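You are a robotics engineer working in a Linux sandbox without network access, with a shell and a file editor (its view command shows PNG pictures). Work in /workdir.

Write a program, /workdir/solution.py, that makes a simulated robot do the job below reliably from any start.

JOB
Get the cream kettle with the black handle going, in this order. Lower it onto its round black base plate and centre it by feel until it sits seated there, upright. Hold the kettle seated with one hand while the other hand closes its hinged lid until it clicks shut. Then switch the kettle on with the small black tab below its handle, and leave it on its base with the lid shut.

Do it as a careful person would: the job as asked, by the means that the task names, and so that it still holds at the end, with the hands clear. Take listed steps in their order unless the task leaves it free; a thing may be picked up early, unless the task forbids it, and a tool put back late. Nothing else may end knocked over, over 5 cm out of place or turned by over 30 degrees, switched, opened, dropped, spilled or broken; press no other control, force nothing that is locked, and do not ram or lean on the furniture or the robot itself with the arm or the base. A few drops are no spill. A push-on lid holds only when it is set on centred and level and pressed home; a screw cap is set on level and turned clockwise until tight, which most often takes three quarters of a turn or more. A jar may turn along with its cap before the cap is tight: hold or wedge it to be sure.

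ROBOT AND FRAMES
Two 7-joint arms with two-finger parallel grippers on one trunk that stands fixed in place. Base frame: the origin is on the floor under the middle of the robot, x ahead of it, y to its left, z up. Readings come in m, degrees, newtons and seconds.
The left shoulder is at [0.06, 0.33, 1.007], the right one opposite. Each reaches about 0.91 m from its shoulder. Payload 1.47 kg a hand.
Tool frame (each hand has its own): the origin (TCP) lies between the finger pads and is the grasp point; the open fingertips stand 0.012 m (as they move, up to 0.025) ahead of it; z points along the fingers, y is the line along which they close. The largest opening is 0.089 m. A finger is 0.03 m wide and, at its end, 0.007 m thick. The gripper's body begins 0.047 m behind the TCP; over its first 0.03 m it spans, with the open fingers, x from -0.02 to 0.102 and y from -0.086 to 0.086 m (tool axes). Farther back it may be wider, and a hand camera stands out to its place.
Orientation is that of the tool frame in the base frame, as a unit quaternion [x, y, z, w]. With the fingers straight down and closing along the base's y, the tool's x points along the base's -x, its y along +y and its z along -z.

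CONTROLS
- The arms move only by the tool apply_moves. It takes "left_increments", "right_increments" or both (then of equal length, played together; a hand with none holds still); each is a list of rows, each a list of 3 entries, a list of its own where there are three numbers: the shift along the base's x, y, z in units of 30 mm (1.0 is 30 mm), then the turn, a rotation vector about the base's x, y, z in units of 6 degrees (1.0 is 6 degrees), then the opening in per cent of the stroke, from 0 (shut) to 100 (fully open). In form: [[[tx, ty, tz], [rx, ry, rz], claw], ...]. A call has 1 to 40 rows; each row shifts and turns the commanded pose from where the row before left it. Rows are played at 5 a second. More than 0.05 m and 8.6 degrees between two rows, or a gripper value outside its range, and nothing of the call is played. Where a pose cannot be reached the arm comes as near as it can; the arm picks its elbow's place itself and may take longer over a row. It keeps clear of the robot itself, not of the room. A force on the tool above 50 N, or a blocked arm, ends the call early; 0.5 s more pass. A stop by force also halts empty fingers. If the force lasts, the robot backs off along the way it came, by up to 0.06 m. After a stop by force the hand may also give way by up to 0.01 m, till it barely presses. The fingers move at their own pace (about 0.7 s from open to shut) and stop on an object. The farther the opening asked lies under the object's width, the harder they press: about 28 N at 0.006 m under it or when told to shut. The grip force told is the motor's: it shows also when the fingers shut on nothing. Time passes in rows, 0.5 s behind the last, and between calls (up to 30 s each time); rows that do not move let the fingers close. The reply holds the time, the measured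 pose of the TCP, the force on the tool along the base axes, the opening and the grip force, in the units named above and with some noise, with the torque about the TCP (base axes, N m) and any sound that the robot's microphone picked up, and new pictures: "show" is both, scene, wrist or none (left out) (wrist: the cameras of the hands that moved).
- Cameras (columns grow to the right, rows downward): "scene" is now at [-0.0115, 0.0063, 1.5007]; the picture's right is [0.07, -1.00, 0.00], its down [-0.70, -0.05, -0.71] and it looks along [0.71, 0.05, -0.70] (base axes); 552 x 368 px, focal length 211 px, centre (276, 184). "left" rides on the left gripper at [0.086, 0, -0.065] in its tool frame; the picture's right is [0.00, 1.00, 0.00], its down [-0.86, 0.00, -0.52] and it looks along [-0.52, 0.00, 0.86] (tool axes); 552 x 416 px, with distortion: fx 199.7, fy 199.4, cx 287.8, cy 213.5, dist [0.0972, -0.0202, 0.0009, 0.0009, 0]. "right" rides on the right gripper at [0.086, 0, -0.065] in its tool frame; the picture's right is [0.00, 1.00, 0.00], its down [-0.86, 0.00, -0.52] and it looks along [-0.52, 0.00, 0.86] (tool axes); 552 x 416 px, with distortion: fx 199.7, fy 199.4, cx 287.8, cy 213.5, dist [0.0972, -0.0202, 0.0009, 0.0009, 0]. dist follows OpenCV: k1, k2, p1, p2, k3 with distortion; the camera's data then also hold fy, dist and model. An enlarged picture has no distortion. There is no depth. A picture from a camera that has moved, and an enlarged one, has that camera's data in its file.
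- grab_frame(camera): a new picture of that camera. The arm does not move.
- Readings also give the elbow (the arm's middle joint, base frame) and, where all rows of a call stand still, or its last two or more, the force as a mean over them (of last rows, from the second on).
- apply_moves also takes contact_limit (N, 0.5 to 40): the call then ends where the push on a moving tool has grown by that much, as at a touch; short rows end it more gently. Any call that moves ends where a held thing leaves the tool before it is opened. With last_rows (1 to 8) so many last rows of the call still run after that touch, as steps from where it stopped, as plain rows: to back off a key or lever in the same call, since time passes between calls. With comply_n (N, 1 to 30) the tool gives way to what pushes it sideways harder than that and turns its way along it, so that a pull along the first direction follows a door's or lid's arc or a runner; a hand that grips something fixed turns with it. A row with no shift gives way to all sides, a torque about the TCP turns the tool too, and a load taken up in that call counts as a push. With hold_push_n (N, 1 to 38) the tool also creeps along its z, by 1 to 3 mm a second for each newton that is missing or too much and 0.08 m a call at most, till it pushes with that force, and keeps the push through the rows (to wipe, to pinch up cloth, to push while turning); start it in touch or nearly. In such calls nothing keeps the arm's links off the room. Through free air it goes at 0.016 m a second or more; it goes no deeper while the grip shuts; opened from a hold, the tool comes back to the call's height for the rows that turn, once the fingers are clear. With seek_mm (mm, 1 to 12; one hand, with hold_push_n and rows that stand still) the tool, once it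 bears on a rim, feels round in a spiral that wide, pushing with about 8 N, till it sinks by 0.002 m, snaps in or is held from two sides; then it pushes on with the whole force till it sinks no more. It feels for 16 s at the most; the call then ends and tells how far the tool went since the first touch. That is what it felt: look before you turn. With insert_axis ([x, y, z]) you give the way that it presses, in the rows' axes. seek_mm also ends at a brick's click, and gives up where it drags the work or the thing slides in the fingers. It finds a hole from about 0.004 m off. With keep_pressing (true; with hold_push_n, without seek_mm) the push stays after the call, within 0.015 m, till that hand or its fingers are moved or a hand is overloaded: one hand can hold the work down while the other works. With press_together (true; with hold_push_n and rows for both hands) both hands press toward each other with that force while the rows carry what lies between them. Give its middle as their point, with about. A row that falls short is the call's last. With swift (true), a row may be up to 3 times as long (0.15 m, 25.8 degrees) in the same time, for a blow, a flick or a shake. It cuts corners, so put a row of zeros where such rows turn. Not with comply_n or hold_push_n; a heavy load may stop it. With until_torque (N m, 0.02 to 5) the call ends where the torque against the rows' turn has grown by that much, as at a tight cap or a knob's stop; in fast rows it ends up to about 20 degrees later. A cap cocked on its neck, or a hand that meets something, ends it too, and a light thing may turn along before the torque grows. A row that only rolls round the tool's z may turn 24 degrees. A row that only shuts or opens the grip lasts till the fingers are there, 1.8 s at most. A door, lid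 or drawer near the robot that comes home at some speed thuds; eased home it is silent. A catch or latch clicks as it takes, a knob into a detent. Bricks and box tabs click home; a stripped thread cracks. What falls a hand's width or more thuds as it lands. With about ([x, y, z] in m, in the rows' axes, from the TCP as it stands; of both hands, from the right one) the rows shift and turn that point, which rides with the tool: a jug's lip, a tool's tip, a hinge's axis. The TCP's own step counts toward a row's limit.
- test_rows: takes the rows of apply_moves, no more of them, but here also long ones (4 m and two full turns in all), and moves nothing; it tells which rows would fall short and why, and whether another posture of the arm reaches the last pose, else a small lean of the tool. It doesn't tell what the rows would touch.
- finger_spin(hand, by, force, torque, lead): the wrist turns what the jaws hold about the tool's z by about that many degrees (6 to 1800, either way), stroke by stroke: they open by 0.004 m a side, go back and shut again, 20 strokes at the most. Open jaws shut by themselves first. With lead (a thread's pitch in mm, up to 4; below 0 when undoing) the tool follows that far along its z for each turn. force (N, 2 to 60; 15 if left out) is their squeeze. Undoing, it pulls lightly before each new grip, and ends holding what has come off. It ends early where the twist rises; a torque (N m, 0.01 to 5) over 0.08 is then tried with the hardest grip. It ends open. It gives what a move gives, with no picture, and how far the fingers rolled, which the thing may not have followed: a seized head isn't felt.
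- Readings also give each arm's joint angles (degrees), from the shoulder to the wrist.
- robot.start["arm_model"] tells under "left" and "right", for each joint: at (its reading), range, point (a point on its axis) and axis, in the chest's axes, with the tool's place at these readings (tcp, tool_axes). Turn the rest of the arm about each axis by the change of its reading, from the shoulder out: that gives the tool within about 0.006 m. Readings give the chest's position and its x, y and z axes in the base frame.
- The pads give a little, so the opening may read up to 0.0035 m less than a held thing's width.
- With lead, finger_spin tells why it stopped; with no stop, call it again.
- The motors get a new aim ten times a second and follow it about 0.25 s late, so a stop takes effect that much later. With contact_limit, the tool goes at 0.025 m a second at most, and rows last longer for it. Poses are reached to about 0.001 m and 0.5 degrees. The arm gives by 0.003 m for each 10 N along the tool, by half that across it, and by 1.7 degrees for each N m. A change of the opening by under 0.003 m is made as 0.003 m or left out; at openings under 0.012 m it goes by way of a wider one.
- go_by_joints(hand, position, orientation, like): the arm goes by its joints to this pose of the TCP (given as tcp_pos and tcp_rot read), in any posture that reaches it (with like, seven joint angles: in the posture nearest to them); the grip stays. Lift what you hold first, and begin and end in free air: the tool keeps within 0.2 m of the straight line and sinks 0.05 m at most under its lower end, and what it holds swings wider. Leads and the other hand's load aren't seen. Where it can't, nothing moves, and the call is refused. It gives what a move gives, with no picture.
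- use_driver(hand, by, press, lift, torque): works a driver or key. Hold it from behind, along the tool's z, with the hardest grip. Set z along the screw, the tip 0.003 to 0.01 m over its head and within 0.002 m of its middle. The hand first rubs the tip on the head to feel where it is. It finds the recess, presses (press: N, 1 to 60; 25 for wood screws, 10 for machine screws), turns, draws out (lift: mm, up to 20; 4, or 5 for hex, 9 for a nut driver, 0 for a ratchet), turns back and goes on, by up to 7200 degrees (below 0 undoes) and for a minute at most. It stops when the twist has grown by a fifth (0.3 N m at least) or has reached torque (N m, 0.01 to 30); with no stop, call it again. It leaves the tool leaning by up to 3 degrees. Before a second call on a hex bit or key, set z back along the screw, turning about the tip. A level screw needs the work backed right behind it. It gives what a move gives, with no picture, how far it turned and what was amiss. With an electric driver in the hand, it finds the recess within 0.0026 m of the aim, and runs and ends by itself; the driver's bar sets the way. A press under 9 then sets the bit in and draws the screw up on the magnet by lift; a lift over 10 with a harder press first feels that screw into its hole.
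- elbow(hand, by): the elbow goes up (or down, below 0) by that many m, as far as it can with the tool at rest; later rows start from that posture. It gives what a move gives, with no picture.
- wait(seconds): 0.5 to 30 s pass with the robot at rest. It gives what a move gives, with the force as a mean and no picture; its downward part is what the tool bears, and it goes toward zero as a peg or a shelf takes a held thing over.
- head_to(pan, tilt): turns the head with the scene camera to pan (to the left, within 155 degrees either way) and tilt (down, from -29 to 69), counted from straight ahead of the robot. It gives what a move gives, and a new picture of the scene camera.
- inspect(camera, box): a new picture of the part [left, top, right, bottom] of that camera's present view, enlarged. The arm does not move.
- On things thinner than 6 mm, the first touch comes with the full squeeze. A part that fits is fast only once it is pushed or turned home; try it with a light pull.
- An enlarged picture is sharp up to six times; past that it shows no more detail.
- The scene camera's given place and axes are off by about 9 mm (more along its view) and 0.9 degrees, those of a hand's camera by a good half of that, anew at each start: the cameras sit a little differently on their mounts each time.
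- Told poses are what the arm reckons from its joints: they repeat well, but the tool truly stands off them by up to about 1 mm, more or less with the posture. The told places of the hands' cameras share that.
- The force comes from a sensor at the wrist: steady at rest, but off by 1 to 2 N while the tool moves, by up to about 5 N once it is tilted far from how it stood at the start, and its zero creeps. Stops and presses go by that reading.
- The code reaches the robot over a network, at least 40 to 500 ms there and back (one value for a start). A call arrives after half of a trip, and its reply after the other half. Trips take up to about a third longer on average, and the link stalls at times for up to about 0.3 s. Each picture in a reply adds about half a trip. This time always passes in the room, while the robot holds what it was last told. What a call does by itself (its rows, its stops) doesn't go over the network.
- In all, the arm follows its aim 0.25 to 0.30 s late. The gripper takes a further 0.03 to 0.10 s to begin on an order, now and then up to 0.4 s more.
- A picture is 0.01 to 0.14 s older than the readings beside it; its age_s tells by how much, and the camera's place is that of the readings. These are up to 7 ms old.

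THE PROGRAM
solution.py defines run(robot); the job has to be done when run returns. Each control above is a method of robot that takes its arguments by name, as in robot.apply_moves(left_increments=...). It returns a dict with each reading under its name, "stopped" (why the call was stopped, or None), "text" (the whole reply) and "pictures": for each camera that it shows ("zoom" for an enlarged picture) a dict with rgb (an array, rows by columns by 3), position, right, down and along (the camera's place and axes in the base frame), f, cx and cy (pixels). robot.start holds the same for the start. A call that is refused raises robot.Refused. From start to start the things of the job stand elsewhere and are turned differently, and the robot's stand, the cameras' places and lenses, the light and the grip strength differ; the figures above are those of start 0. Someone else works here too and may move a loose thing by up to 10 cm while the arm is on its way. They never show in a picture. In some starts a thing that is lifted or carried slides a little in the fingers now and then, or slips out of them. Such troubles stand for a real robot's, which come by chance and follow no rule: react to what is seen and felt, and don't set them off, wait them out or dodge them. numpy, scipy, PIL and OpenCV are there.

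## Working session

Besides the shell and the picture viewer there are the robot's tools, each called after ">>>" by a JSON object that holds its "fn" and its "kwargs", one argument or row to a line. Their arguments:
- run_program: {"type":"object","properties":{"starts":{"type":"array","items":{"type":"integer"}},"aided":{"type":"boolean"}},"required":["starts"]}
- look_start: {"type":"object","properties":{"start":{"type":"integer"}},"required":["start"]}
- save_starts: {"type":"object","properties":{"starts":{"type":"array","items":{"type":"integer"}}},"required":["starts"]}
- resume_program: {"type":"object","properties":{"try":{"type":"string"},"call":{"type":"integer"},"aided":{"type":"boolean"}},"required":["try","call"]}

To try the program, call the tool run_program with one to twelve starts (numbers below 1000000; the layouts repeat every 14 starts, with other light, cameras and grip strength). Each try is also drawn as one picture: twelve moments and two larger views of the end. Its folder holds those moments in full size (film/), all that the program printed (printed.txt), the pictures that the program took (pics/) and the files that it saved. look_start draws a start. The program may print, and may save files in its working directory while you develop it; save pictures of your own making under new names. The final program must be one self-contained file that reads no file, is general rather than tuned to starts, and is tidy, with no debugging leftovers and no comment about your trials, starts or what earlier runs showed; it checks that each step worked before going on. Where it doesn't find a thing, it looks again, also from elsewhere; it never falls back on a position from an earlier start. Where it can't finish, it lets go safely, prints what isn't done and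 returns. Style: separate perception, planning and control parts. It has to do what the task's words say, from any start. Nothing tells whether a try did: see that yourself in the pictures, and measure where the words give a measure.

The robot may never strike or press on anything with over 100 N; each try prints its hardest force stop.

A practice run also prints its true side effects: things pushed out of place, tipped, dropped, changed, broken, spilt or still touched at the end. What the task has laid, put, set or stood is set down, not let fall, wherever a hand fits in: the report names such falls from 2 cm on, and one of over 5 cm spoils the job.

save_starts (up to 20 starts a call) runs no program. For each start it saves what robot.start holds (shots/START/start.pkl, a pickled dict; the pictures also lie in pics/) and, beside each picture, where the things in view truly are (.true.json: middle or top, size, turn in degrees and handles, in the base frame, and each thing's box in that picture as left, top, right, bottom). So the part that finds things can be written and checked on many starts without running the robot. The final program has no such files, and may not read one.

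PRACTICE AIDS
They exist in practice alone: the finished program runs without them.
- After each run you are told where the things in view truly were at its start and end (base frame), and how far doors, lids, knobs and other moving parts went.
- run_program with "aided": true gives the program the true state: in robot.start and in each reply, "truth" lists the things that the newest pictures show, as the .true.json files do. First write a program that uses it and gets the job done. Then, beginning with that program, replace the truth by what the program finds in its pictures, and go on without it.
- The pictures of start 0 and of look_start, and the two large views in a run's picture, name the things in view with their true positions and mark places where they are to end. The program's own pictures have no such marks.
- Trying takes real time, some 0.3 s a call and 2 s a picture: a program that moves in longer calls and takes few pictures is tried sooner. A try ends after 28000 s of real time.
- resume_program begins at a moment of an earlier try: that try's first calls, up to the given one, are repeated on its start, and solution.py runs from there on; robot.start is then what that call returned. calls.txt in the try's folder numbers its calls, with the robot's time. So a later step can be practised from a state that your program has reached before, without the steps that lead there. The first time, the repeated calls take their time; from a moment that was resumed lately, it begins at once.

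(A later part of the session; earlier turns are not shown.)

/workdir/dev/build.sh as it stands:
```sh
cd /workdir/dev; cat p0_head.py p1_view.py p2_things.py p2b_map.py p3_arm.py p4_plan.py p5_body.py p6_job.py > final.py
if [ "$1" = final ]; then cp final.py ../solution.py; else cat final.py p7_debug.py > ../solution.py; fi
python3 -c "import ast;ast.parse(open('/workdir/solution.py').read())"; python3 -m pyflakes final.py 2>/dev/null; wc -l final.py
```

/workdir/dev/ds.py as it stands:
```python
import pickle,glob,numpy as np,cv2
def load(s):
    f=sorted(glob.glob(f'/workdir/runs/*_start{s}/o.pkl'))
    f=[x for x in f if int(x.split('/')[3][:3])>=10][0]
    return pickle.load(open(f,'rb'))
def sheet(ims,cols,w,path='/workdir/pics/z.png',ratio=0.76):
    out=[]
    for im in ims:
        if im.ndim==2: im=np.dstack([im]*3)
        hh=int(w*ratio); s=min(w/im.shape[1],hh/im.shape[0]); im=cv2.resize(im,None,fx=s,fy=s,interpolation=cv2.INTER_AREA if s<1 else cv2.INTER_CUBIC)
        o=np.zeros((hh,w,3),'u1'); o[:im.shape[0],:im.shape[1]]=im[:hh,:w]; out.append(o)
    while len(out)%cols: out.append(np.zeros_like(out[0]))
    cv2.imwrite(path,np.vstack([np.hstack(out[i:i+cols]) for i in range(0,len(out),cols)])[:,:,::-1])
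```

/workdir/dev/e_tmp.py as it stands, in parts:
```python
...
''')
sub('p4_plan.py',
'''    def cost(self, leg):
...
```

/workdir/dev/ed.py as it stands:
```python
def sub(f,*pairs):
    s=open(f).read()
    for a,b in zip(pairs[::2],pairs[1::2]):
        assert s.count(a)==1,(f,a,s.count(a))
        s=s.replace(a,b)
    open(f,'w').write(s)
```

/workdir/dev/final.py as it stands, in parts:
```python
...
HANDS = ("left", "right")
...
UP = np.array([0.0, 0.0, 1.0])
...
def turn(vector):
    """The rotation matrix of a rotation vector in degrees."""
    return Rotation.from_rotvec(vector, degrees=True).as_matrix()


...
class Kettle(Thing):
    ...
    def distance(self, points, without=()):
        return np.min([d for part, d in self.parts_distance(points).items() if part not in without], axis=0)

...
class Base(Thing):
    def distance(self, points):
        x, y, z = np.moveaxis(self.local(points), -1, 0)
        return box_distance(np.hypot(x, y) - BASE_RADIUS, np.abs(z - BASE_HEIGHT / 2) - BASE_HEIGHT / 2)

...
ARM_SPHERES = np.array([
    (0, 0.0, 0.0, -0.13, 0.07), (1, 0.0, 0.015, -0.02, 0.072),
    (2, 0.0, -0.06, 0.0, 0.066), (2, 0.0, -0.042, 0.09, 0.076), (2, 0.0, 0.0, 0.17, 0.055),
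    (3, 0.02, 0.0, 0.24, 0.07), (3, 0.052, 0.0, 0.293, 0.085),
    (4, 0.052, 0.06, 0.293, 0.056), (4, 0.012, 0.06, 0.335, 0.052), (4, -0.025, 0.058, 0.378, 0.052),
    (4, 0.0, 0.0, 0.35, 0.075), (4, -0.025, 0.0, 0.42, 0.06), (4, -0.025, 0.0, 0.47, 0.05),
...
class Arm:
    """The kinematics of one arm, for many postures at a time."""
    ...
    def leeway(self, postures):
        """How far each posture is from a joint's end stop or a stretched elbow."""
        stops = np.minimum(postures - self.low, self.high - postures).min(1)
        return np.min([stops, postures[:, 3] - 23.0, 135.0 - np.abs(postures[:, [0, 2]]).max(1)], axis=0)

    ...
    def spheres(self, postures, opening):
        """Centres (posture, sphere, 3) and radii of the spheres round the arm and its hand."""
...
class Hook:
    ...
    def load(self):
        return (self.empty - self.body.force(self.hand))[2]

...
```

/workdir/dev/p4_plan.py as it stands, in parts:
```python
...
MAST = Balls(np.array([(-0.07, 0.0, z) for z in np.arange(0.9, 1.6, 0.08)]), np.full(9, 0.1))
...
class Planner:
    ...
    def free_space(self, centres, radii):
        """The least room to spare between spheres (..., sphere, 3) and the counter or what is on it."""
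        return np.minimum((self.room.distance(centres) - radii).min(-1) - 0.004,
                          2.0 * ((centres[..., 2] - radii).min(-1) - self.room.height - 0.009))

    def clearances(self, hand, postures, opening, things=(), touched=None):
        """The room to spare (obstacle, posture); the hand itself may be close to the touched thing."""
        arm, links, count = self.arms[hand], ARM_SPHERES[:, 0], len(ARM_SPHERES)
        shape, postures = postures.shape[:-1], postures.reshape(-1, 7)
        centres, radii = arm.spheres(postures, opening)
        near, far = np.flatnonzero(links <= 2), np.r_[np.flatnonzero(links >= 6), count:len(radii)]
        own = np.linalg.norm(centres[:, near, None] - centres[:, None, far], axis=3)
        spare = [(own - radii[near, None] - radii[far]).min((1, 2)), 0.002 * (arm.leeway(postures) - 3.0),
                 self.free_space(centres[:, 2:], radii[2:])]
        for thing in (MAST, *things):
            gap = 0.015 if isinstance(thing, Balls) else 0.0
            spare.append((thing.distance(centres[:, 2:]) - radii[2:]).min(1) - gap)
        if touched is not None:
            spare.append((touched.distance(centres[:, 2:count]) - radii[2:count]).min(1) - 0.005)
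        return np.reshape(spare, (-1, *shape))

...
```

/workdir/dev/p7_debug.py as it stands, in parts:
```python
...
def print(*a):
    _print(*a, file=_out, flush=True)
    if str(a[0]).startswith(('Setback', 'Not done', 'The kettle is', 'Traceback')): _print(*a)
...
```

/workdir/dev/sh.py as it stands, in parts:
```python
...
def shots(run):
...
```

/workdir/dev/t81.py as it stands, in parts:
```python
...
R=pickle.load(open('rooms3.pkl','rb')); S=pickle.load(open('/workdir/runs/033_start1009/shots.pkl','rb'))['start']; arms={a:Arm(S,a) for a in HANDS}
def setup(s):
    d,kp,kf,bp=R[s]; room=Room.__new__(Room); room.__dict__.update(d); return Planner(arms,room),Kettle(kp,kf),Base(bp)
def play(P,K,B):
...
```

```bash
cd /workdir/dev; cat > t95.py <<'E'
from dl import *
links,count=ARM_SPHERES[:,0],len(ARM_SPHERES)
def own(arm,q,op):
    c,r=arm.spheres(q,op); c=c[0]; near,far=np.flatnonzero(links<=2),np.r_[np.flatnonzero(links>=6),count:len(r)]
    g=cdist(c[near],c[far])-r[near,None]-r[far]; i,j=np.unravel_index(g.argmin(),g.shape)
    return round(1000*g.min()),int(near[i]),int(far[j]),round(1000*(MAST.distance(c[2:])-r[2:]).min())
rows=[]
for f in sorted(glob.glob('/workdir/runs/03[3-9]*/shots.pkl')):
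    D=pickle.load(open(f,'rb')); arms={a:Arm(D['start'],a) for a in HANDS}; T=D['track']; ns=[t[0] for t in T]
    for i,t in enumerate(T):
        for h in HANDS:
            if t[4][h][0] is None or (t[1]=='go_by_joints' and t[2]!=h): continue
            o=own(arms[h],np.array(t[4][h][0]),t[4][h][1]); ref=i+1<len(T) and ns[i+1]-ns[i]>1 and t[2]==h
            if ref or (o[0]<22 and t[1] in('go_by_joints',)): print(f.split('/')[3],t[0],t[1],h,np.round(t[4][h][0]),o,'<- then refused' if ref else '')
E
export OMP_NUM_THREADS=1 OPENBLAS_NUM_THREADS=1; python3 t95.py
```

```text
037_start113 78 go_by_joints right [ -11.  -48.   44.  171. -133.   35.  -97.] (11, 2, 18, 55) <- then refused
037_start113 80 go_by_joints right [ -11.  -58.   37.  168. -132.   23. -104.] (13, 2, 18, 56) 
037_start113 81 go_by_joints right [ -12.  -66.   31.  166. -132.   13. -109.] (17, 2, 18, 62) 
037_start43 81 go_by_joints right [  -8.  -49.   50.  171. -116.   36. -108.] (19, 2, 17, 49) 
037_start43 82 go_by_joints right [ -16.  -36.   50.  172. -136.   49.  -91.] (15, 2, 17, 62) 
038_start113 82 go_by_joints right [  -1.  -32.   38.  174. -130.   54. -100.] (19, 2, 16, 99) 
038_start43 77 go_by_joints right [   1.  -47.   41.  173. -118.   40. -109.] (17, 2, 17, 85) 
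038_start43 78 go_by_joints right [  -6.  -33.   43.  173. -131.   52.  -98.] (19, 2, 17, 85) 
038_start57 84 go_by_joints right [  -8.  -33.   49.  167. -102.   57.  -94.] (40, 2, 16, 72) <- then refused
038_start57 115 go_by_joints right [  -1.  -36.   43.  169. -102.   56.  -90.] (38, 2, 16, 84) <- then refused
039_start1009 97 go_by_joints right [  4. -34.  45. 169. -93.  65. -98.] (35, 2, 16, 87) <- then refused
039_start1009 123 go_by_joints right [   5.  -37.   45.  169.  -88.   69. -101.] (33, 2, 16, 85) <- then refused
039_start71 96 go_by_joints right [  -7.  -54.   46.  172. -113.   33. -111.] (17, 2, 17, 57) <- then refused
039_start71 121 go_by_joints right [   5.  -40.   56.  170.  -58.   59. -115.] (21, 2, 16, 62) 
039_start71 122 go_by_joints right [  -3.  -38.   54.  171.  -89.   54. -107.] (17, 2, 16, 62) <- then refused
039_start85 99 go_by_joints right [   1.  -52.   36.  173. -117.   37. -115.] (16, 2, 18, 93) <- then refused
```

```bash
cd /workdir/dev; mkdir -p bak039; cp p*.py bak039/; python3 - <<'E'
from ed import sub
sub('p4_plan.py',"spare = [(own - radii[near, None] - radii[far]).min((1, 2)), 0.002 * (arm.leeway(postures) - 3.0),\n                 self.free_space(centres[:, 2:], radii[2:])]",
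"spare = [(own - radii[near, None] - radii[far]).min((1, 2)) - 0.012,\n                 0.002 * (arm.leeway(postures) - 3.0), self.free_space(centres[:, 2:], radii[2:])]")
E
cat > t96.py <<'E'
from t81 import *
import re
for f in sorted(glob.glob('/workdir/runs/03[89]*/shots.pkl')):
    s=int(f.split('start')[1].split('/')[0])
    if s%14!=1: continue
    D=pickle.load(open(f,'rb')); l=[x for x in open(f.replace('shots.pkl','log.txt')) if ' survey ' in x][0]
    v=[float(x) for x in re.findall(r'-?\d+\.?\d*',l.split('survey')[1])]
    R[f.split('/')[3]]=(D['rooms'][0][1],np.array(v[:3])/1000,turn(UP*v[3]),np.array(v[5:8])/1000)
for s in [s for s in R if isinstance(s,str) or s%14==1]: print(s,re.sub(r'\[\[.*?\]\]','',play(*setup(s))),flush=True)
E
export OMP_NUM_THREADS=1 OPENBLAS_NUM_THREADS=1; python3 t96.py > /tmp/t96.txt 2>&1; cat /tmp/t96.txt
```

```text
Still running in the background as job /tmp/bash_jobs.1000/3bf2d7d58fe4 (pid 10185).
```

```bash
cat /tmp/t96.txt; ls /tmp/bash_jobs.1000/3bf2d7d58fe4; pgrep -fa t96
```

```text
113 r-nudge m20 y-98 e59 | l-shove m22 y-98 e59 | r-carry m25 y140 e88 | r-carry m22 y104 e185 || sw [24, 19, 19] lid [25, 25] (221s)
1009 r-carry m15 y40 e60 | r-carry m25 y60 e101 | l-carry m25 y140 e100 | r-carry m20 y104 e100 || sw [25, 19, 19] lid [25, 25] (97s)
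5237 r-nudge m18 y-98 e59 | l-shove m22 y-98 e59 | r-carry m25 y-160 e89 | r-carry m18 y104 e101 || sw [24, 19, 19] lid [25, 25] (139s)
777785 r-nudge m16 y-98 e59 | l-shove m22 y-98 e59 | r-carry m25 y140 e88 | r-carry m22 y104 e185 || sw [24, 19, 19] lid [25, 25] (198s)
038_start1009 r-nudge m18 y-98 e61 | l-shove m22 y-98 e61 | r-carry m25 y-160 e90 | r-carry m22 y104 e100 || sw [24, 19, 19] lid [25, 25] (115s)
038_start113 r-nudge m19 y-98 e60 | l-shove m22 y-98 e60 | r-carry m25 y140 e89 | r-carry m22 y104 e185 || sw [24, 19, 19] lid [25, 25] (200s)
038_start43 r-carry m23 y20 e74 | r-carry m22 y80 e97 | l-carry m25 y140 e97 | r-carry m22 y104 e97 || sw [25, 19, 19] lid [25, 25] (73s)
038_start57 r-nudge m15 y-98 e58 | r-carry m9 y-160 e58 | r-carry m22 y104 e99 || sw [24, 19, 19] lid [25, 25] (87s)
039_start1009 r-carry m13 y40 e78 | r-carry m25 y60 e101 | l-carry m25 y140 e100 | r-carry m22 y104 e100 || sw [25, 19, 19] lid [25, 25] (78s)
039_start71 r-carry m13 y40 e78 | r-carry m25 y60 e101 | l-carry m25 y140 e100 | r-carry m22 y104 e100 || sw [24, 19, 19] lid [25, 25] (67s)
039_start85 r-nudge m17 y-98 e60 | r-carry m9 y-140 e60 | r-carry m22 y104 e101 || sw [20, 19, 19] lid [25, 25] (102s)
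039_start99 r-carry m25 y20 e75 | r-carry m23 y80 e98 | l-carry m25 y140 e98 | r-carry m22 y104 e98 || sw [24, 19, 19] lid [25, 25] (102s)
pid
rc
stderr
stdout
waiter
```

```bash
cd /workdir/dev; bash build.sh final; awk 'length>120{print FILENAME": "FNR": "length}' final.py; cat > lint.py <<'E'
import ast,re,collections
src=open('final.py').read(); t=ast.parse(src)
words=collections.Counter(re.findall(r'[A-Za-z_]\w*',src))
for n in ast.walk(t):
    if isinstance(n,(ast.FunctionDef,ast.ClassDef)) and words[n.name]<2: print('unused def',n.name)
    if isinstance(n,(ast.Import,ast.ImportFrom)):
        for a in n.names:
            if words[a.asname or a.name]<2: print('unused import',a.name)
    if isinstance(n,ast.FunctionDef):
        loads={x.id for x in ast.walk(n) if isinstance(x,ast.Name) and isinstance(x.ctx,ast.Load)}
        for x in ast.walk(n):
            if isinstance(x,ast.Name) and isinstance(x.ctx,ast.Store) and x.id not in loads and x.id!='_': print('unused local',n.name,x.id)
            if isinstance(x,ast.arg) and x.arg not in loads and x.arg!='self': print('unused arg',n.name,x.arg)
for n in t.body:
    if isinstance(n,ast.Assign):
        for x in ast.walk(n.targets[0]):
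            if isinstance(x,ast.Name) and words[x.id]<2: print('unused const',x.id)
E
python3 lint.py; grep -n "print(\|open(\|pickle\|truth" final.py; cat p1_view.py
```

```text
1980 final.py
unused def run
unused arg outline eye
1971:            print(f"Setback: {trouble}.")
1980:    print(f"Not done: {', '.join(left)}." if left else "The kettle is on its base, shut and switched on.")


# ======================================================================================
# Perception: cameras and the counter
# ======================================================================================

class View:
    """One picture, with its camera's place corrected by what is known of its mount."""

    def __init__(self, camera, picture, mounts, blockers=()):
        self.camera, self.mounts, self.blockers = camera, mounts, blockers
        self.told_place = np.array(picture["position"], float)
        axes = np.array([picture["right"], picture["down"], picture["along"]], float)
        self.told_axes = Rotation.from_matrix(axes).as_matrix()
        self.focal = np.array([picture["f"], picture.get("fy", picture["f"])], float)
        self.centre = np.array([picture["cx"], picture["cy"]], float) - 0.5
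        self.distortion = np.array(picture.get("dist", np.zeros(5)), float)
        self.size = np.array(picture["rgb"].shape[1::-1])
        logs = np.log(cv2.GaussianBlur(picture["rgb"].astype(np.float32), (0, 0), 0.8) + 6.0)
        self.light = logs.mean(2)
        self.warmth = logs[..., 0] - logs[..., 2]
        self.green = logs[..., 1] - 0.5 * (logs[..., 0] + logs[..., 2])

    def placed(self, mount=None):
        """The camera's place and its axes as rows; a mount is a shift and a turn in those axes."""
        mount = self.mounts[self.camera] if mount is None else mount
        return self.told_place + mount[:3] @ self.told_axes, turn(mount[3:]).T @ self.told_axes

    def shifted(self, shift):
        """The same picture, as if its camera had stood elsewhere by that much along its own axes."""
        view = copy(self)
        view.told_place = self.told_place + shift @ self.told_axes
        return view

    def project(self, points):
        """The points' pixels, and whether each lies in the picture."""
        place, axes = self.placed()
        local = (points - place) @ axes.T
        flat = np.clip(local[..., :2] / np.maximum(local[..., 2:], 1e-3), -1.6, 1.6)
        k1, k2, p1, p2, _ = self.distortion
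        x, y = flat[..., 0], flat[..., 1]
        square = np.minimum(x * x + y * y, 3.5)
        radial = 1 + k1 * square + k2 * square ** 2
        bent = np.stack([x * radial + 2 * p1 * x * y + p2 * (square + 2 * x * x),
                         y * radial + p1 * (square + 2 * y * y) + 2 * p2 * x * y], -1)
        pixels = bent * self.focal + self.centre
        inside = (local[..., 2] > 0.02) & np.all((pixels >= 1) & (pixels <= self.size - 2), -1)
        return pixels, inside

    def sample(self, layer, pixels):
        return ndimage.map_coordinates(layer, [pixels[..., 1], pixels[..., 0]], order=1, mode="nearest")

    def at(self, layer, points):
        """A layer's values where the points appear; zero outside the picture."""
        pixels, inside = self.project(points)
        return self.sample(layer, pixels) * inside

    def wood(self):
        """Where a whole picture shows the wooden counter: its warmest large part."""
        lit = self.light > np.percentile(self.light, 95) - 1.7
        warmth = cv2.GaussianBlur(self.warmth, (0, 0), 0.7)
        mask = lit & (warmth > np.percentile(warmth[lit], 92) - 0.19) & (np.abs(self.green) < 0.2)
        mask &= self.light > np.percentile(self.light[mask], 70) - 0.85
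        labels, _ = ndimage.label(ndimage.binary_opening(mask, np.ones((3, 3))))
        return ((labels > 0) & (np.bincount(labels.ravel())[labels] > 250)).astype(np.float32)


def level_grid(x_range, y_range, step, height):
    x, y = np.meshgrid(np.arange(*x_range, step), np.arange(*y_range, step), indexing="ij")
    return np.stack([x, y, np.full_like(x, height)], -1)


def grain_layer(view):
    """The fine pattern of the wood in a picture; zero on everything else."""
    mask = ndimage.binary_erosion(view.wood(), iterations=2).astype(np.float32)
    mean = cv2.GaussianBlur(view.light * mask, (0, 0), 4) / (cv2.GaussianBlur(mask, (0, 0), 4) + 1e-4)
    return np.clip(view.light - mean, -0.08, 0.08) * mask


def rough_counter(views):
    """The middle of the counter, at the height at which the pictures agree best on the wood."""
    woods, found = [view.wood() for view in views], []
    for height in np.arange(0.72, 1.0, 0.01):
        grid = level_grid((0.3, 1.0), (-0.8, 0.8), 0.01, height)
        votes = sum(view.at(wood, grid) for view, wood in zip(views, woods)) + 1e-6
        middle = np.average(grid.reshape(-1, 3), 0, votes.ravel() ** 2)
        found.append(((votes ** 3).sum() / (votes ** 2).sum(), middle))
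    return max(found, key=lambda item: item[0])[1]


def match_grain(views, grains, height, reach):
    """Patches of the counter that two pictures share: both views, both places, and a weight."""
    step, half = 0.0025, 18
    grid = level_grid((0.2, 1.1), (-0.9, 0.9), step, height)
    maps = [view.at(grain, grid) for view, grain in zip(views, grains)]
    cover = [cv2.blur((m != 0).astype(np.float32), (2 * half, 2 * half)) for m in maps]
    edge, found = half + reach, []
    for row in range(edge, grid.shape[0] - edge, half):
        for column in range(edge, grid.shape[1] - edge, half):
            seen = [i for i in range(len(views)) if cover[i][row, column] > 0.6]
            for first, second in ((a, b) for a in seen for b in seen if a < b):
                patch = maps[first][row - half:row + half, column - half:column + half]
                area = maps[second][row - edge:row + edge, column - edge:column + edge]
                score = cv2.matchTemplate(area, patch, cv2.TM_CCORR_NORMED)
                r, c = np.unravel_index(np.argmax(score), score.shape)
                if score[r, c] < 0.5 or min(r, c) == 0 or max(r, c) == 2 * reach:
                    continue
                near = score[r - 1:r + 2, c - 1:c + 2].astype(float)
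                slope = np.array([near[2, 1] - near[0, 1], near[1, 2] - near[1, 0]]) / 2
                skew = (near[0, 2] + near[2, 0] - near[0, 0] - near[2, 2]) / 4
                curve = np.array([[2 * near[1, 1] - near[0, 1] - near[2, 1], skew],
                                  [skew, 2 * near[1, 1] - near[1, 0] - near[1, 2]]])
                if np.linalg.eigvalsh(curve)[0] < 0.004:
                    continue
                shift = (np.array([r, c]) - reach + np.linalg.solve(curve, slope)) * step
                weight = np.linalg.cholesky(curve / (1.05 - near[1, 1])).T / step
                found.append((first, second, grid[row, column], grid[row, column] + [*shift, 0.0], weight))
    return [np.array(part) for part in zip(*found)]


def calibrate(views, mounts):
    """Fits the cameras' mounts so that all pictures agree on the counter; returns its height."""
    cameras = sorted(mounts)
    spread = np.concatenate([np.array([0.005, 0.005, 0.008, 0.5, 0.5, 0.5]) * (1.7 if c == "scene" else 1)
                             for c in cameras])
    grains = [grain_layer(view) for view in views]
    rough = rough_counter(views)[2]
    height = max(rough + np.arange(-0.04, 0.041, 0.02),
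                 key=lambda h: sum(map(len, match_grain(views[::2], grains[::2], h, 8))))
    for reach in (12, 5, 3):
        matches = match_grain(views, grains, height, reach)
        if not matches or len(matches[0]) < 40:
            raise Trouble("the pictures share too little of the counter")
        first, second, here, there, weight = matches
        places, axes = map(np.array, zip(*(view.placed() for view in views)))
        rays = [np.einsum("nij,nj->ni", axes[i], p - places[i]) for i, p in ((first, here), (second, there))]

        def misfit(values):
            fitted = dict(zip(cameras, (values[:-1] * spread).reshape(-1, 6)))
            places, axes = map(np.array, zip(*(view.placed(fitted[view.camera]) for view in views)))
            hits = []
            for index, ray in zip((first, second), rays):
                way = np.einsum("nji,nj->ni", axes[index], ray)
                hits.append(places[index, :2] + way[:, :2] * (values[-1] - places[index, 2:]) / way[:, 2:])
            return np.r_[2.0 * np.einsum("nij,nj->ni", weight, hits[0] - hits[1]).ravel(), 0.7 * values[:-1]]

        values = np.r_[np.concatenate([mounts[c] for c in cameras]) / spread, height]
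        for loss in ("soft_l1", "cauchy"):
            values = least_squares(misfit, values, loss=loss, x_scale="jac", max_nfev=30).x
        mounts.update(zip(cameras, (values[:-1] * spread).reshape(-1, 6)))
        height = float(values[-1])
    return height
```

```bash
cd /workdir/dev; sed -n '/^def pushing/,/^def hold_strokes/p' p4_plan.py; sed -n '/    def slide(self/,/    def carry(self, carry/p' p6_job.py
```

```text
def pushing(kettles, contacts, frame, opening, part):
    """The stroke that pushes a kettle through these poses, with the fingertips at that part, and draws back."""
    depths = np.r_[0.064, np.full(len(kettles) - 2, 0.014), 0.064]
    stroke = Stroke(contacts - np.outer(depths, frame[:, 2]), frame, opening)
    if all(stroke.room(kettle, [i], (part,)) > 0.006 and stroke.room(kettle, [i]) > -0.012
           for i, kettle in enumerate(kettles)):
        yield stroke


@cache
def nudge(angle):
    """The fingers push the kettle round by its handle: its poses and the strokes.

    The round bar rests against their side or in the gap between them, so that it does not slip off."""
    kettles = [Kettle(PIVOT - frame @ PIVOT, frame) for frame in turn(np.outer(SLIDE_SHARES, angle * UP))]
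    bars, strokes = np.array([kettle.point(BAR_POINT + 0.01 * UP) for kettle in kettles]), []
    for aside, pitch, roll in product(range(-80, 81, 20), (20.0, 40.0, 60.0, 75.0), range(0, 360, 90)):
        yaw = math.copysign(90.0, angle) + angle / 2 + aside
        leading = heading(yaw - 90.0 * round(aside / 90.0))
        strokes += pushing(kettles, bars - 0.024 * leading, tool_frame(yaw, pitch, roll), 0.017, "handle")
    return kettles, strokes


@cache
def shove(way):
    """Two fingertips, low on its body, push the kettle that way: its poses and the strokes."""
    kettles, strokes = [Kettle(share * SHOVE_LENGTH * heading(way)) for share in SLIDE_SHARES], []
    for aside, pitch, roll in product((-25.0, 0.0, 25.0), (15.0, 35.0, 55.0), (0.0, 180.0)):
        contacts = np.array([kettle.point(0.08 * UP - 0.089 * heading(way + aside)) for kettle in kettles])
        strokes += pushing(kettles, contacts, tool_frame(way + aside, pitch, roll), 0.04, "body")
    return kettles, strokes


def hold_strokes():
    def slide(self, carry):
        """Pushes the kettle to where a hand has room to get into its handle; stops where it strays."""
        scout, hand = self.scout, carry.grip.hand
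        poses, stray = scout.approach(carry.grip), 0.0
        try:
            for pose, planned in zip(poses[1:-1], carry.poses[1:]):
                self.body.glide(hand, [pose], pace=0.005, limit=12.0)
                scout.kettle = replace(planned, place=planned.place + stray)
                with suppress(Trouble):
                    scout.see_kettle([hand], reach=0.06)
                stray = (scout.kettle.place - planned.place) * LEVEL
                if np.linalg.norm(stray) > MOST_STRAY:
                    break
        finally:
            self.body.shift(hand, poses[-1][0] - poses[-2][0], pace=0.01)

    def carry(self, carry):
```

```bash
cd /workdir/dev; cp final.py final_v040.py; cmp final.py ../solution.py && md5sum ../solution.py
```

```text
4d25b4d15ec65d53a73d05e93d13b1e0  ../solution.py
```

>>> {"fn": "run_program", "kwargs": {
  "starts": [126,127,128,129,130,131,132,133,134,135,136,137]
}}

```text
start 126: the program ran to its end; ended at 455 s after 276 calls; force stops 0; side effects: none; picture: runs/040_start126/film.png
truly, at the start (base frame, m): kettle middle [0.492, 0.106, 0.958], turned 172.0 degrees; kettle base top [0.869, 0.089, 0.877], turned -95.0 degrees; kettle lid middle [0.47, 0.109, 1.116], turned to 82.0 degrees (shut 0.0, open 82.0); kettle switch middle [0.482, 0.206, 0.882], turned to 0.0 degrees (shut 0.0, open 14.0); microwave power dial middle [0.511, 0.426, 1.054], turned to 180.0 degrees (shut 0.0, open 180.0)
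truly, at the end (base frame, m): kettle middle [0.844, 0.072, 0.974], turned -142.0 degrees; kettle lid middle [0.866, 0.089, 1.075], turned to -0.0 degrees (shut 0.0, open 82.0); kettle switch middle [0.766, 0.132, 0.889], turned to 14.0 degrees (shut 0.0, open 14.0); microwave power dial middle [0.511, 0.426, 1.054], turned to 180.0 degrees (shut 0.0, open 180.0)
truly, parts that move: kettle lid turns from 0 (shut) to 82 (open) degrees: 82 at the start, -0 to 82 on the way, -0 at the end; kettle switch turns from 0 (shut) to 14 (open) degrees: 0 at the start, 0 to 14 on the way, 14 at the end; microwave power dial turns from 0 (shut) to 180 (open) degrees: 180 at the start, 180 to 180 on the way, 180 at the end; coffee machine lid turns from 0 (shut) to 100 (open) degrees: -0 at the start, -0 to -0 on the way, -0 at the end; microwave timer dial turns from 0 (shut) to 300 (open) degrees: 0 at the start, 0 to 0 on the way, 0 at the end; coffee machine switch turns from -7 (shut) to 7 (open) degrees: -7 at the start, -7 to -7 on the way, -7 at the end
The kettle is on its base, shut and switched on.

start 127: the program ran to its end; ended at 524 s after 313 calls; force stops 0; side effects: none; picture: runs/040_start127/film.png
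truly, at the start (base frame, m): kettle middle [0.56, -0.17, 0.958], turned -43.0 degrees; kettle base top [0.622, -0.51, 0.877], turned 54.0 degrees; kettle lid middle [0.577, -0.185, 1.116], turned to 82.0 degrees (shut 0.0, open 82.0); kettle switch middle [0.512, -0.257, 0.882], turned to 0.0 degrees (shut 0.0, open 14.0); coffee machine lid middle [0.451, -0.691, 1.166], turned to -0.0 degrees (shut 0.0, open 100.0); microwave power dial middle [0.733, -0.059, 1.054], turned to 180.0 degrees (shut 0.0, open 180.0); coffee machine middle [0.447, -0.687, 1.007], turned -135.0 degrees; coffee jug middle [0.404, -0.644, 0.966], turned 135.0 degrees; microwave timer dial middle [0.733, -0.059, 0.957], turned to 0.0 degrees (shut 0.0, open 300.0); coffee machine switch middle [0.323, -0.645, 0.878], turned to -7.0 degrees (shut -7.0, open 7.0); tea towel middle [0.218, -0.53, 0.863], its own corners [[0.086, -0.554, 0.861], [0.09, -0.559, 0.863], [0.095, -0.553, 0.864], [0.094, -0.549, 0.866]], 27% lying open; kettle base middle [0.622, -0.51, 0.871], turned 54.0 degrees
truly, at the end (base frame, m): kettle middle [0.616, -0.482, 0.974], turned 103.0 degrees; kettle lid middle [0.621, -0.509, 1.075], turned to -0.0 degrees (shut 0.0, open 82.0); kettle switch middle [0.704, -0.438, 0.889], turned to 14.0 degrees (shut 0.0, open 14.0)
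truly, parts that move: kettle lid turns from 0 (shut) to 82 (open) degrees: 82 at the start, -0 to 82 on the way, -0 at the end; kettle switch turns from 0 (shut) to 14 (open) degrees: 0 at the start, 0 to 14 on the way, 14 at the end; coffee machine lid turns from 0 (shut) to 100 (open) degrees: -0 at the start, -0 to -0 on the way, -0 at the end; microwave power dial turns from 0 (shut) to 180 (open) degrees: 180 at the start, 180 to 180 on the way, 180 at the end; microwave timer dial turns from 0 (shut) to 300 (open) degrees: 0 at the start, 0 to 0 on the way, 0 at the end; coffee machine switch turns from -7 (shut) to 7 (open) degrees: -7 at the start, -7 to -7 on the way, -7 at the end; microwave door turns from 0 (shut) to 100 (open) degrees: 0 at the start, 0 to 0 on the way, 0 at the end; microwave turntable turns from 0 (shut) to 90 (open) degrees: 0 at the start, 0 to 0 on the way, 0 at the end
Setback: the right arm has no free way.
The kettle is on its base, shut and switched on.

start 128: the program ran to its end; ended at 387 s after 214 calls; force stops 0; side effects: none; picture: runs/040_start128/film.png
truly, at the start (base frame, m): kettle middle [0.508, -0.02, 0.958], turned -86.0 degrees; kettle base top [0.677, 0.271, 0.877], turned 177.0 degrees; kettle lid middle [0.51, -0.042, 1.116], turned to 82.0 degrees (shut 0.0, open 82.0); kettle switch middle [0.414, -0.051, 0.882], turned to 0.0 degrees (shut 0.0, open 14.0); microwave power dial middle [0.511, 0.426, 1.054], turned to 180.0 degrees (shut 0.0, open 180.0); microwave timer dial middle [0.511, 0.426, 0.957], turned to 0.0 degrees (shut 0.0, open 300.0)
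truly, at the end (base frame, m): kettle middle [0.679, 0.24, 0.974], turned -86.0 degrees; kettle lid middle [0.678, 0.268, 1.075], turned to -0.0 degrees (shut 0.0, open 82.0); kettle switch middle [0.585, 0.21, 0.889], turned to 14.0 degrees (shut 0.0, open 14.0); microwave power dial middle [0.511, 0.426, 1.054], turned to 180.0 degrees (shut 0.0, open 180.0)
truly, parts that move: kettle lid turns from 0 (shut) to 82 (open) degrees: 82 at the start, -0 to 82 on the way, -0 at the end; kettle switch turns from 0 (shut) to 14 (open) degrees: 0 at the start, 0 to 14 on the way, 14 at the end; microwave power dial turns from 0 (shut) to 180 (open) degrees: 180 at the start, 180 to 180 on the way, 180 at the end; microwave timer dial turns from 0 (shut) to 300 (open) degrees: 0 at the start, 0 to 0 on the way, 0 at the end; coffee machine lid turns from 0 (shut) to 100 (open) degrees: -0 at the start, -0 to -0 on the way, -0 at the end; coffee machine switch turns from -7 (shut) to 7 (open) degrees: -7 at the start, -7 to -7 on the way, -7 at the end; microwave door turns from 0 (shut) to 100 (open) degrees: 0 at the start, 0 to 0 on the way, 0 at the end
The kettle is on its base, shut and switched on.

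start 129: the program ran to its end; ended at 635 s after 382 calls; force stops 0; side effects: none; picture: runs/040_start129/film.png
truly, at the start (base frame, m): kettle middle [0.484, -0.044, 0.958], turned 6.0 degrees; kettle base top [0.666, 0.26, 0.877], turned 102.0 degrees; kettle lid middle [0.506, -0.041, 1.116], turned to 82.0 degrees (shut 0.0, open 82.0); kettle switch middle [0.519, -0.137, 0.882], turned to 0.0 degrees (shut 0.0, open 14.0); microwave power dial middle [0.51, 0.427, 1.054], turned to 180.0 degrees (shut 0.0, open 180.0); tea towel middle [0.478, -0.271, 0.863], its own corners [[0.402, -0.381, 0.861], [0.409, -0.382, 0.863], [0.408, -0.374, 0.864], [0.405, -0.372, 0.866]], 27% lying open; coffee machine lid middle [0.758, -0.219, 1.166], turned to -0.0 degrees (shut 0.0, open 100.0); microwave timer dial middle [0.51, 0.427, 0.957], turned to 0.0 degrees (shut 0.0, open 300.0)
truly, at the end (base frame, m): kettle middle [0.646, 0.235, 0.974], turned -125.0 degrees; kettle lid middle [0.663, 0.258, 1.075], turned to -0.0 degrees (shut 0.0, open 82.0); kettle switch middle [0.554, 0.271, 0.889], turned to 14.0 degrees (shut 0.0, open 14.0); microwave power dial middle [0.51, 0.427, 1.054], turned to 180.0 degrees (shut 0.0, open 180.0)
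truly, parts that move: kettle lid turns from 0 (shut) to 82 (open) degrees: 82 at the start, -0 to 82 on the way, -0 at the end; kettle switch turns from 0 (shut) to 14 (open) degrees: 0 at the start, 0 to 14 on the way, 14 at the end; microwave power dial turns from 0 (shut) to 180 (open) degrees: 180 at the start, 180 to 180 on the way, 180 at the end; coffee machine lid turns from 0 (shut) to 100 (open) degrees: -0 at the start, -0 to -0 on the way, -0 at the end; microwave timer dial turns from 0 (shut) to 300 (open) degrees: 0 at the start, 0 to 0 on the way, 0 at the end; coffee machine switch turns from -7 (shut) to 7 (open) degrees: -7 at the start, -7 to -7 on the way, -7 at the end; microwave door turns from 0 (shut) to 100 (open) degrees: 0 at the start, 0 to 0 on the way, 0 at the end
The kettle is on its base, shut and switched on.

start 130: the program ran to its end; ended at 314 s after 203 calls; force stops 0; side effects: none; picture: runs/040_start130/film.png
truly, at the start (base frame, m): kettle middle [0.492, 0.017, 0.958], turned -84.0 degrees; kettle base top [0.586, 0.257, 0.877], turned 96.0 degrees; kettle lid middle [0.494, -0.005, 1.116], turned to 82.0 degrees (shut 0.0, open 82.0); kettle switch middle [0.398, -0.018, 0.882], turned to 0.0 degrees (shut 0.0, open 14.0); microwave power dial middle [0.51, 0.427, 1.054], turned to 180.0 degrees (shut 0.0, open 180.0); coffee machine lid middle [0.758, -0.219, 1.166], turned to -0.0 degrees (shut 0.0, open 100.0); microwave timer dial middle [0.51, 0.427, 0.957], turned to 0.0 degrees (shut 0.0, open 300.0); tea towel middle [0.478, -0.271, 0.863], its own corners [[0.402, -0.381, 0.861], [0.409, -0.382, 0.863], [0.408, -0.374, 0.864], [0.405, -0.372, 0.866]], 27% lying open; coffee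 jug middle [0.691, -0.22, 0.966], turned 180.0 degrees
truly, at the end (base frame, m): kettle middle [0.593, 0.224, 0.974], turned -79.0 degrees; kettle lid middle [0.588, 0.252, 1.075], turned to -0.0 degrees (shut 0.0, open 82.0); kettle switch middle [0.503, 0.184, 0.889], turned to 14.0 degrees (shut 0.0, open 14.0); microwave power dial middle [0.51, 0.427, 1.054], turned to 180.0 degrees (shut 0.0, open 180.0)
truly, parts that move: kettle lid turns from 0 (shut) to 82 (open) degrees: 82 at the start, -0 to 82 on the way, -0 at the end; kettle switch turns from 0 (shut) to 14 (open) degrees: 0 at the start, 0 to 14 on the way, 14 at the end; microwave power dial turns from 0 (shut) to 180 (open) degrees: 180 at the start, 180 to 180 on the way, 180 at the end; coffee machine lid turns from 0 (shut) to 100 (open) degrees: -0 at the start, -0 to -0 on the way, -0 at the end; microwave timer dial turns from 0 (shut) to 300 (open) degrees: 0 at the start, 0 to 0 on the way, 0 at the end; coffee machine switch turns from -7 (shut) to 7 (open) degrees: -7 at the start, -7 to -7 on the way, -7 at the end; microwave door turns from 0 (shut) to 100 (open) degrees: 0 at the start, 0 to 0 on the way, 0 at the end
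The kettle is on its base, shut and switched on.

start 131: the program ran to its end; ended at 464 s after 267 calls; force stops 0; side effects: none; picture: runs/040_start131/film.png
truly, at the start (base frame, m): kettle middle [0.461, -0.041, 0.958], turned -29.0 degrees; kettle base top [0.785, 0.045, 0.877], turned -74.0 degrees; kettle lid middle [0.48, -0.051, 1.116], turned to 82.0 degrees (shut 0.0, open 82.0); kettle switch middle [0.436, -0.137, 0.882], turned to 0.0 degrees (shut 0.0, open 14.0); microwave power dial middle [0.51, 0.377, 1.054], turned to 180.0 degrees (shut 0.0, open 180.0); tea towel middle [0.478, -0.321, 0.863], its own corners [[0.402, -0.431, 0.861], [0.409, -0.432, 0.863], [0.408, -0.424, 0.864], [0.405, -0.422, 0.866]], 27% lying open; coffee machine lid middle [0.758, -0.269, 1.166], turned to -0.0 degrees (shut 0.0, open 100.0)
truly, at the end (base frame, m): kettle middle [0.781, 0.013, 0.974], turned -103.0 degrees; kettle lid middle [0.788, 0.04, 1.075], turned to -0.0 degrees (shut 0.0, open 82.0); kettle switch middle [0.683, 0.012, 0.889], turned to 14.0 degrees (shut 0.0, open 14.0); microwave power dial middle [0.51, 0.377, 1.054], turned to 180.0 degrees (shut 0.0, open 180.0)
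truly, parts that move: kettle lid turns from 0 (shut) to 82 (open) degrees: 82 at the start, -0 to 82 on the way, -0 at the end; kettle switch turns from 0 (shut) to 14 (open) degrees: 0 at the start, 0 to 14 on the way, 14 at the end; microwave power dial turns from 0 (shut) to 180 (open) degrees: 180 at the start, 180 to 180 on the way, 180 at the end; coffee machine lid turns from 0 (shut) to 100 (open) degrees: -0 at the start, -0 to -0 on the way, -0 at the end; microwave timer dial turns from 0 (shut) to 300 (open) degrees: 0 at the start, 0 to 0 on the way, 0 at the end; coffee machine switch turns from -7 (shut) to 7 (open) degrees: -7 at the start, -7 to -7 on the way, -7 at the end; microwave door turns from 0 (shut) to 100 (open) degrees: 0 at the start, 0 to 0 on the way, 0 at the end
The kettle is on its base, shut and switched on.

start 132: the program ran to its end; ended at 329 s after 207 calls; force stops 0; side effects: none; picture: runs/040_start132/film.png
truly, at the start (base frame, m): kettle middle [0.518, 0.121, 0.958], turned 95.0 degrees; kettle base top [0.725, 0.07, 0.877], turned -101.0 degrees; kettle lid middle [0.515, 0.143, 1.116], turned to 82.0 degrees (shut 0.0, open 82.0); kettle switch middle [0.612, 0.154, 0.882], turned to 0.0 degrees (shut 0.0, open 14.0); microwave power dial middle [0.511, 0.426, 1.054], turned to 180.0 degrees (shut 0.0, open 180.0); coffee machine lid middle [0.758, -0.22, 1.166], turned to -0.0 degrees (shut 0.0, open 100.0); microwave timer dial middle [0.511, 0.426, 0.957], turned to 0.0 degrees (shut 0.0, open 300.0); coffee jug middle [0.691, -0.22, 0.966], turned 180.0 degrees; coffee machine middle [0.752, -0.22, 1.007], turned -90.0 degrees; tea towel middle [0.478, -0.271, 0.863], its own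 corners [[0.402, -0.381, 0.861], [0.409, -0.382, 0.863], [0.408, -0.374, 0.864], [0.405, -0.372, 0.866]], 27% lying open
truly, at the end (base frame, m): kettle middle [0.696, 0.087, 0.974], turned 152.0 degrees; kettle lid middle [0.721, 0.074, 1.075], turned to -0.0 degrees (shut 0.0, open 82.0); kettle switch middle [0.72, 0.183, 0.889], turned to 14.0 degrees (shut 0.0, open 14.0); microwave power dial middle [0.511, 0.426, 1.054], turned to 180.0 degrees (shut 0.0, open 180.0)
truly, parts that move: kettle lid turns from 0 (shut) to 82 (open) degrees: 82 at the start, -0 to 82 on the way, -0 at the end; kettle switch turns from 0 (shut) to 14 (open) degrees: 0 at the start, 0 to 14 on the way, 14 at the end; microwave power dial turns from 0 (shut) to 180 (open) degrees: 180 at the start, 180 to 180 on the way, 180 at the end; coffee machine lid turns from 0 (shut) to 100 (open) degrees: -0 at the start, -0 to -0 on the way, -0 at the end; microwave timer dial turns from 0 (shut) to 300 (open) degrees: 0 at the start, 0 to 0 on the way, 0 at the end; microwave door turns from 0 (shut) to 100 (open) degrees: 0 at the start, 0 to 0 on the way, 0 at the end; coffee machine switch turns from -7 (shut) to 7 (open) degrees: -7 at the start, -7 to -7 on the way, -7 at the end
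The kettle is on its base, shut and switched on.

start 133: the program ran to its end; ended at 317 s after 195 calls; force stops 0; side effects: none; picture: runs/040_start133/film.png
truly, at the start (base frame, m): kettle middle [0.455, 0.215, 0.958], turned 176.0 degrees; kettle base top [0.689, 0.194, 0.877], turned -167.0 degrees; kettle lid middle [0.433, 0.216, 1.116], turned to 82.0 degrees (shut 0.0, open 82.0); kettle switch middle [0.437, 0.313, 0.882], turned to 0.0 degrees (shut 0.0, open 14.0); microwave power dial middle [0.511, 0.476, 1.054], turned to 180.0 degrees (shut 0.0, open 180.0)
truly, at the end (base frame, m): kettle middle [0.666, 0.177, 0.974], turned -142.0 degrees; kettle lid middle [0.688, 0.194, 1.075], turned to -0.0 degrees (shut 0.0, open 82.0); kettle switch middle [0.588, 0.238, 0.889], turned to 14.0 degrees (shut 0.0, open 14.0); microwave power dial middle [0.511, 0.476, 1.054], turned to 180.0 degrees (shut 0.0, open 180.0)
truly, parts that move: kettle lid turns from 0 (shut) to 82 (open) degrees: 82 at the start, -0 to 82 on the way, -0 at the end; kettle switch turns from 0 (shut) to 14 (open) degrees: 0 at the start, 0 to 14 on the way, 14 at the end; microwave power dial turns from 0 (shut) to 180 (open) degrees: 180 at the start, 180 to 180 on the way, 180 at the end; coffee machine lid turns from 0 (shut) to 100 (open) degrees: -0 at the start, -0 to -0 on the way, -0 at the end; microwave timer dial turns from 0 (shut) to 300 (open) degrees: 0 at the start, 0 to 0 on the way, 0 at the end; microwave door turns from 0 (shut) to 100 (open) degrees: 0 at the start, 0 to 0 on the way, 0 at the end; coffee machine switch turns from -7 (shut) to 7 (open) degrees: -7 at the start, -7 to -7 on the way, -7 at the end
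The kettle is on its base, shut and switched on.

start 134: the program ran to its end; ended at 307 s after 207 calls; force stops 0; side effects: none; picture: runs/040_start134/film.png
truly, at the start (base frame, m): kettle middle [0.464, 0.151, 0.958], turned 108.0 degrees; kettle base top [0.691, -0.001, 0.877], turned -99.0 degrees; kettle lid middle [0.457, 0.171, 1.116], turned to 82.0 degrees (shut 0.0, open 82.0); kettle switch middle [0.549, 0.203, 0.882], turned to 0.0 degrees (shut 0.0, open 14.0); microwave power dial middle [0.511, 0.376, 1.054], turned to 180.0 degrees (shut 0.0, open 180.0); microwave timer dial middle [0.511, 0.376, 0.957], turned to 0.0 degrees (shut 0.0, open 300.0)
truly, at the end (base frame, m): kettle middle [0.663, 0.014, 0.974], turned 153.0 degrees; kettle lid middle [0.688, 0.001, 1.075], turned to -0.0 degrees (shut 0.0, open 82.0); kettle switch middle [0.686, 0.11, 0.889], turned to 14.0 degrees (shut 0.0, open 14.0); microwave power dial middle [0.511, 0.376, 1.054], turned to 180.0 degrees (shut 0.0, open 180.0)
truly, parts that move: kettle lid turns from 0 (shut) to 82 (open) degrees: 82 at the start, -0 to 82 on the way, -0 at the end; kettle switch turns from 0 (shut) to 14 (open) degrees: 0 at the start, 0 to 14 on the way, 14 at the end; microwave power dial turns from 0 (shut) to 180 (open) degrees: 180 at the start, 180 to 180 on the way, 180 at the end; microwave timer dial turns from 0 (shut) to 300 (open) degrees: 0 at the start, 0 to 0 on the way, 0 at the end; coffee machine lid turns from 0 (shut) to 100 (open) degrees: -0 at the start, -0 to -0 on the way, -0 at the end; microwave door turns from 0 (shut) to 100 (open) degrees: 0 at the start, 0 to 0 on the way, 0 at the end; coffee machine switch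 turns from -7 (shut) to 7 (open) degrees: -7 at the start, -7 to -7 on the way, -7 at the end
The kettle is on its base, shut and switched on.

start 135: the program ran to its end; ended at 412 s after 277 calls; force stops 0; side effects: none; picture: runs/040_start135/film.png
truly, at the start (base frame, m): kettle middle [0.437, 0.028, 0.958], turned -59.0 degrees; kettle base top [0.753, 0.074, 0.877], turned -37.0 degrees; kettle lid middle [0.449, 0.01, 1.116], turned to 82.0 degrees (shut 0.0, open 82.0); kettle switch middle [0.367, -0.043, 0.882], turned to 0.0 degrees (shut 0.0, open 14.0); microwave power dial middle [0.411, 0.426, 1.054], turned to 180.0 degrees (shut 0.0, open 180.0); coffee machine lid middle [0.658, -0.22, 1.166], turned to -0.0 degrees (shut 0.0, open 100.0); microwave timer dial middle [0.411, 0.426, 0.957], turned to 0.0 degrees (shut 0.0, open 300.0)
truly, at the end (base frame, m): kettle middle [0.736, 0.047, 0.974], turned -119.0 degrees; kettle lid middle [0.75, 0.071, 1.075], turned to -0.0 degrees (shut 0.0, open 82.0); kettle switch middle [0.641, 0.072, 0.889], turned to 14.0 degrees (shut 0.0, open 14.0); microwave power dial middle [0.411, 0.426, 1.054], turned to 180.0 degrees (shut 0.0, open 180.0)
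truly, parts that move: kettle lid turns from 0 (shut) to 82 (open) degrees: 82 at the start, -0 to 82 on the way, -0 at the end; kettle switch turns from 0 (shut) to 14 (open) degrees: 0 at the start, 0 to 14 on the way, 14 at the end; microwave power dial turns from 0 (shut) to 180 (open) degrees: 180 at the start, 180 to 180 on the way, 180 at the end; coffee machine lid turns from 0 (shut) to 100 (open) degrees: -0 at the start, -0 to -0 on the way, -0 at the end; microwave timer dial turns from 0 (shut) to 300 (open) degrees: 0 at the start, 0 to 0 on the way, 0 at the end; coffee machine switch turns from -7 (shut) to 7 (open) degrees: -7 at the start, -7 to -7 on the way, -7 at the end
The kettle is on its base, shut and switched on.

start 136: the program ran to its end; ended at 365 s after 214 calls; force stops 0; side effects: none; picture: runs/040_start136/film.png
truly, at the start (base frame, m): kettle middle [0.397, 0.073, 0.958], turned -59.0 degrees; kettle base top [0.648, 0.144, 0.877], turned -14.0 degrees; kettle lid middle [0.409, 0.054, 1.116], turned to 82.0 degrees (shut 0.0, open 82.0); kettle switch middle [0.326, 0.003, 0.882], turned to 0.0 degrees (shut 0.0, open 14.0); microwave power dial middle [0.461, 0.476, 1.054], turned to 180.0 degrees (shut 0.0, open 180.0); microwave timer dial middle [0.461, 0.476, 0.957], turned to 0.0 degrees (shut 0.0, open 300.0); coffee machine lid middle [0.708, -0.17, 1.166], turned to -0.0 degrees (shut 0.0, open 100.0)
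truly, at the end (base frame, m): kettle middle [0.64, 0.113, 0.974], turned -102.0 degrees; kettle lid middle [0.646, 0.14, 1.075], turned to -0.0 degrees (shut 0.0, open 82.0); kettle switch middle [0.542, 0.11, 0.889], turned to 14.0 degrees (shut 0.0, open 14.0); microwave power dial middle [0.461, 0.476, 1.054], turned to 180.0 degrees (shut 0.0, open 180.0)
truly, parts that move: kettle lid turns from 0 (shut) to 82 (open) degrees: 82 at the start, -0 to 82 on the way, -0 at the end; kettle switch turns from 0 (shut) to 14 (open) degrees: 0 at the start, 0 to 14 on the way, 14 at the end; microwave power dial turns from 0 (shut) to 180 (open) degrees: 180 at the start, 180 to 180 on the way, 180 at the end; microwave timer dial turns from 0 (shut) to 300 (open) degrees: 0 at the start, 0 to 0 on the way, 0 at the end; coffee machine lid turns from 0 (shut) to 100 (open) degrees: -0 at the start, -0 to -0 on the way, -0 at the end; coffee machine switch turns from -7 (shut) to 7 (open) degrees: -7 at the start, -7 to -7 on the way, -7 at the end; microwave door turns from 0 (shut) to 100 (open) degrees: 0 at the start, 0 to 0 on the way, 0 at the end
The kettle is on its base, shut and switched on.

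start 137: the program ran to its end; ended at 515 s after 317 calls; force stops 0; side effects: none; picture: runs/040_start137/film.png
truly, at the start (base frame, m): kettle middle [0.496, 0.174, 0.958], turned 81.0 degrees; kettle base top [0.799, 0.039, 0.877], turned -177.0 degrees; kettle lid middle [0.499, 0.196, 1.116], turned to 82.0 degrees (shut 0.0, open 82.0); microwave power dial middle [0.511, 0.376, 1.054], turned to 180.0 degrees (shut 0.0, open 180.0); microwave timer dial middle [0.511, 0.376, 0.957], turned to 0.0 degrees (shut 0.0, open 300.0)
truly, at the end (base frame, m): kettle middle [0.777, 0.018, 0.974], turned -135.0 degrees; kettle lid middle [0.797, 0.038, 1.075], turned to -0.0 degrees (shut 0.0, open 82.0); kettle switch middle [0.692, 0.068, 0.889], turned to 14.0 degrees (shut 0.0, open 14.0); microwave power dial middle [0.511, 0.376, 1.054], turned to 180.0 degrees (shut 0.0, open 180.0)
truly, parts that move: kettle lid turns from 0 (shut) to 82 (open) degrees: 82 at the start, -0 to 82 on the way, -0 at the end; microwave power dial turns from 0 (shut) to 180 (open) degrees: 180 at the start, 180 to 180 on the way, 180 at the end; microwave timer dial turns from 0 (shut) to 300 (open) degrees: 0 at the start, 0 to 0 on the way, 0 at the end; coffee machine lid turns from 0 (shut) to 100 (open) degrees: -0 at the start, -0 to -0 on the way, -0 at the end; kettle switch turns from 0 (shut) to 14 (open) degrees: 0 at the start, 0 to 14 on the way, 14 at the end; microwave door turns from 0 (shut) to 100 (open) degrees: 0 at the start, 0 to 0 on the way, 0 at the end; microwave turntable turns from 0 (shut) to 90 (open) degrees: 0 at the start, 0 to 0 on the way, 0 at the end; coffee machine switch turns from -7 (shut) to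 7 (open) degrees: -7 at the start, -7 to -7 on the way, -7 at the end
The kettle is on its base, shut and switched on.
```

```bash
md5sum /workdir/solution.py /workdir/dev/final_v040.py; ls /workdir/runs | tail -14
```

```text
4d25b4d15ec65d53a73d05e93d13b1e0  /workdir/solution.py
4d25b4d15ec65d53a73d05e93d13b1e0  /workdir/dev/final_v040.py
039_start85
039_start99
040_start126
040_start127
040_start128
040_start129
040_start130
040_start131
040_start132
040_start133
040_start134
040_start135
040_start136
040_start137
```

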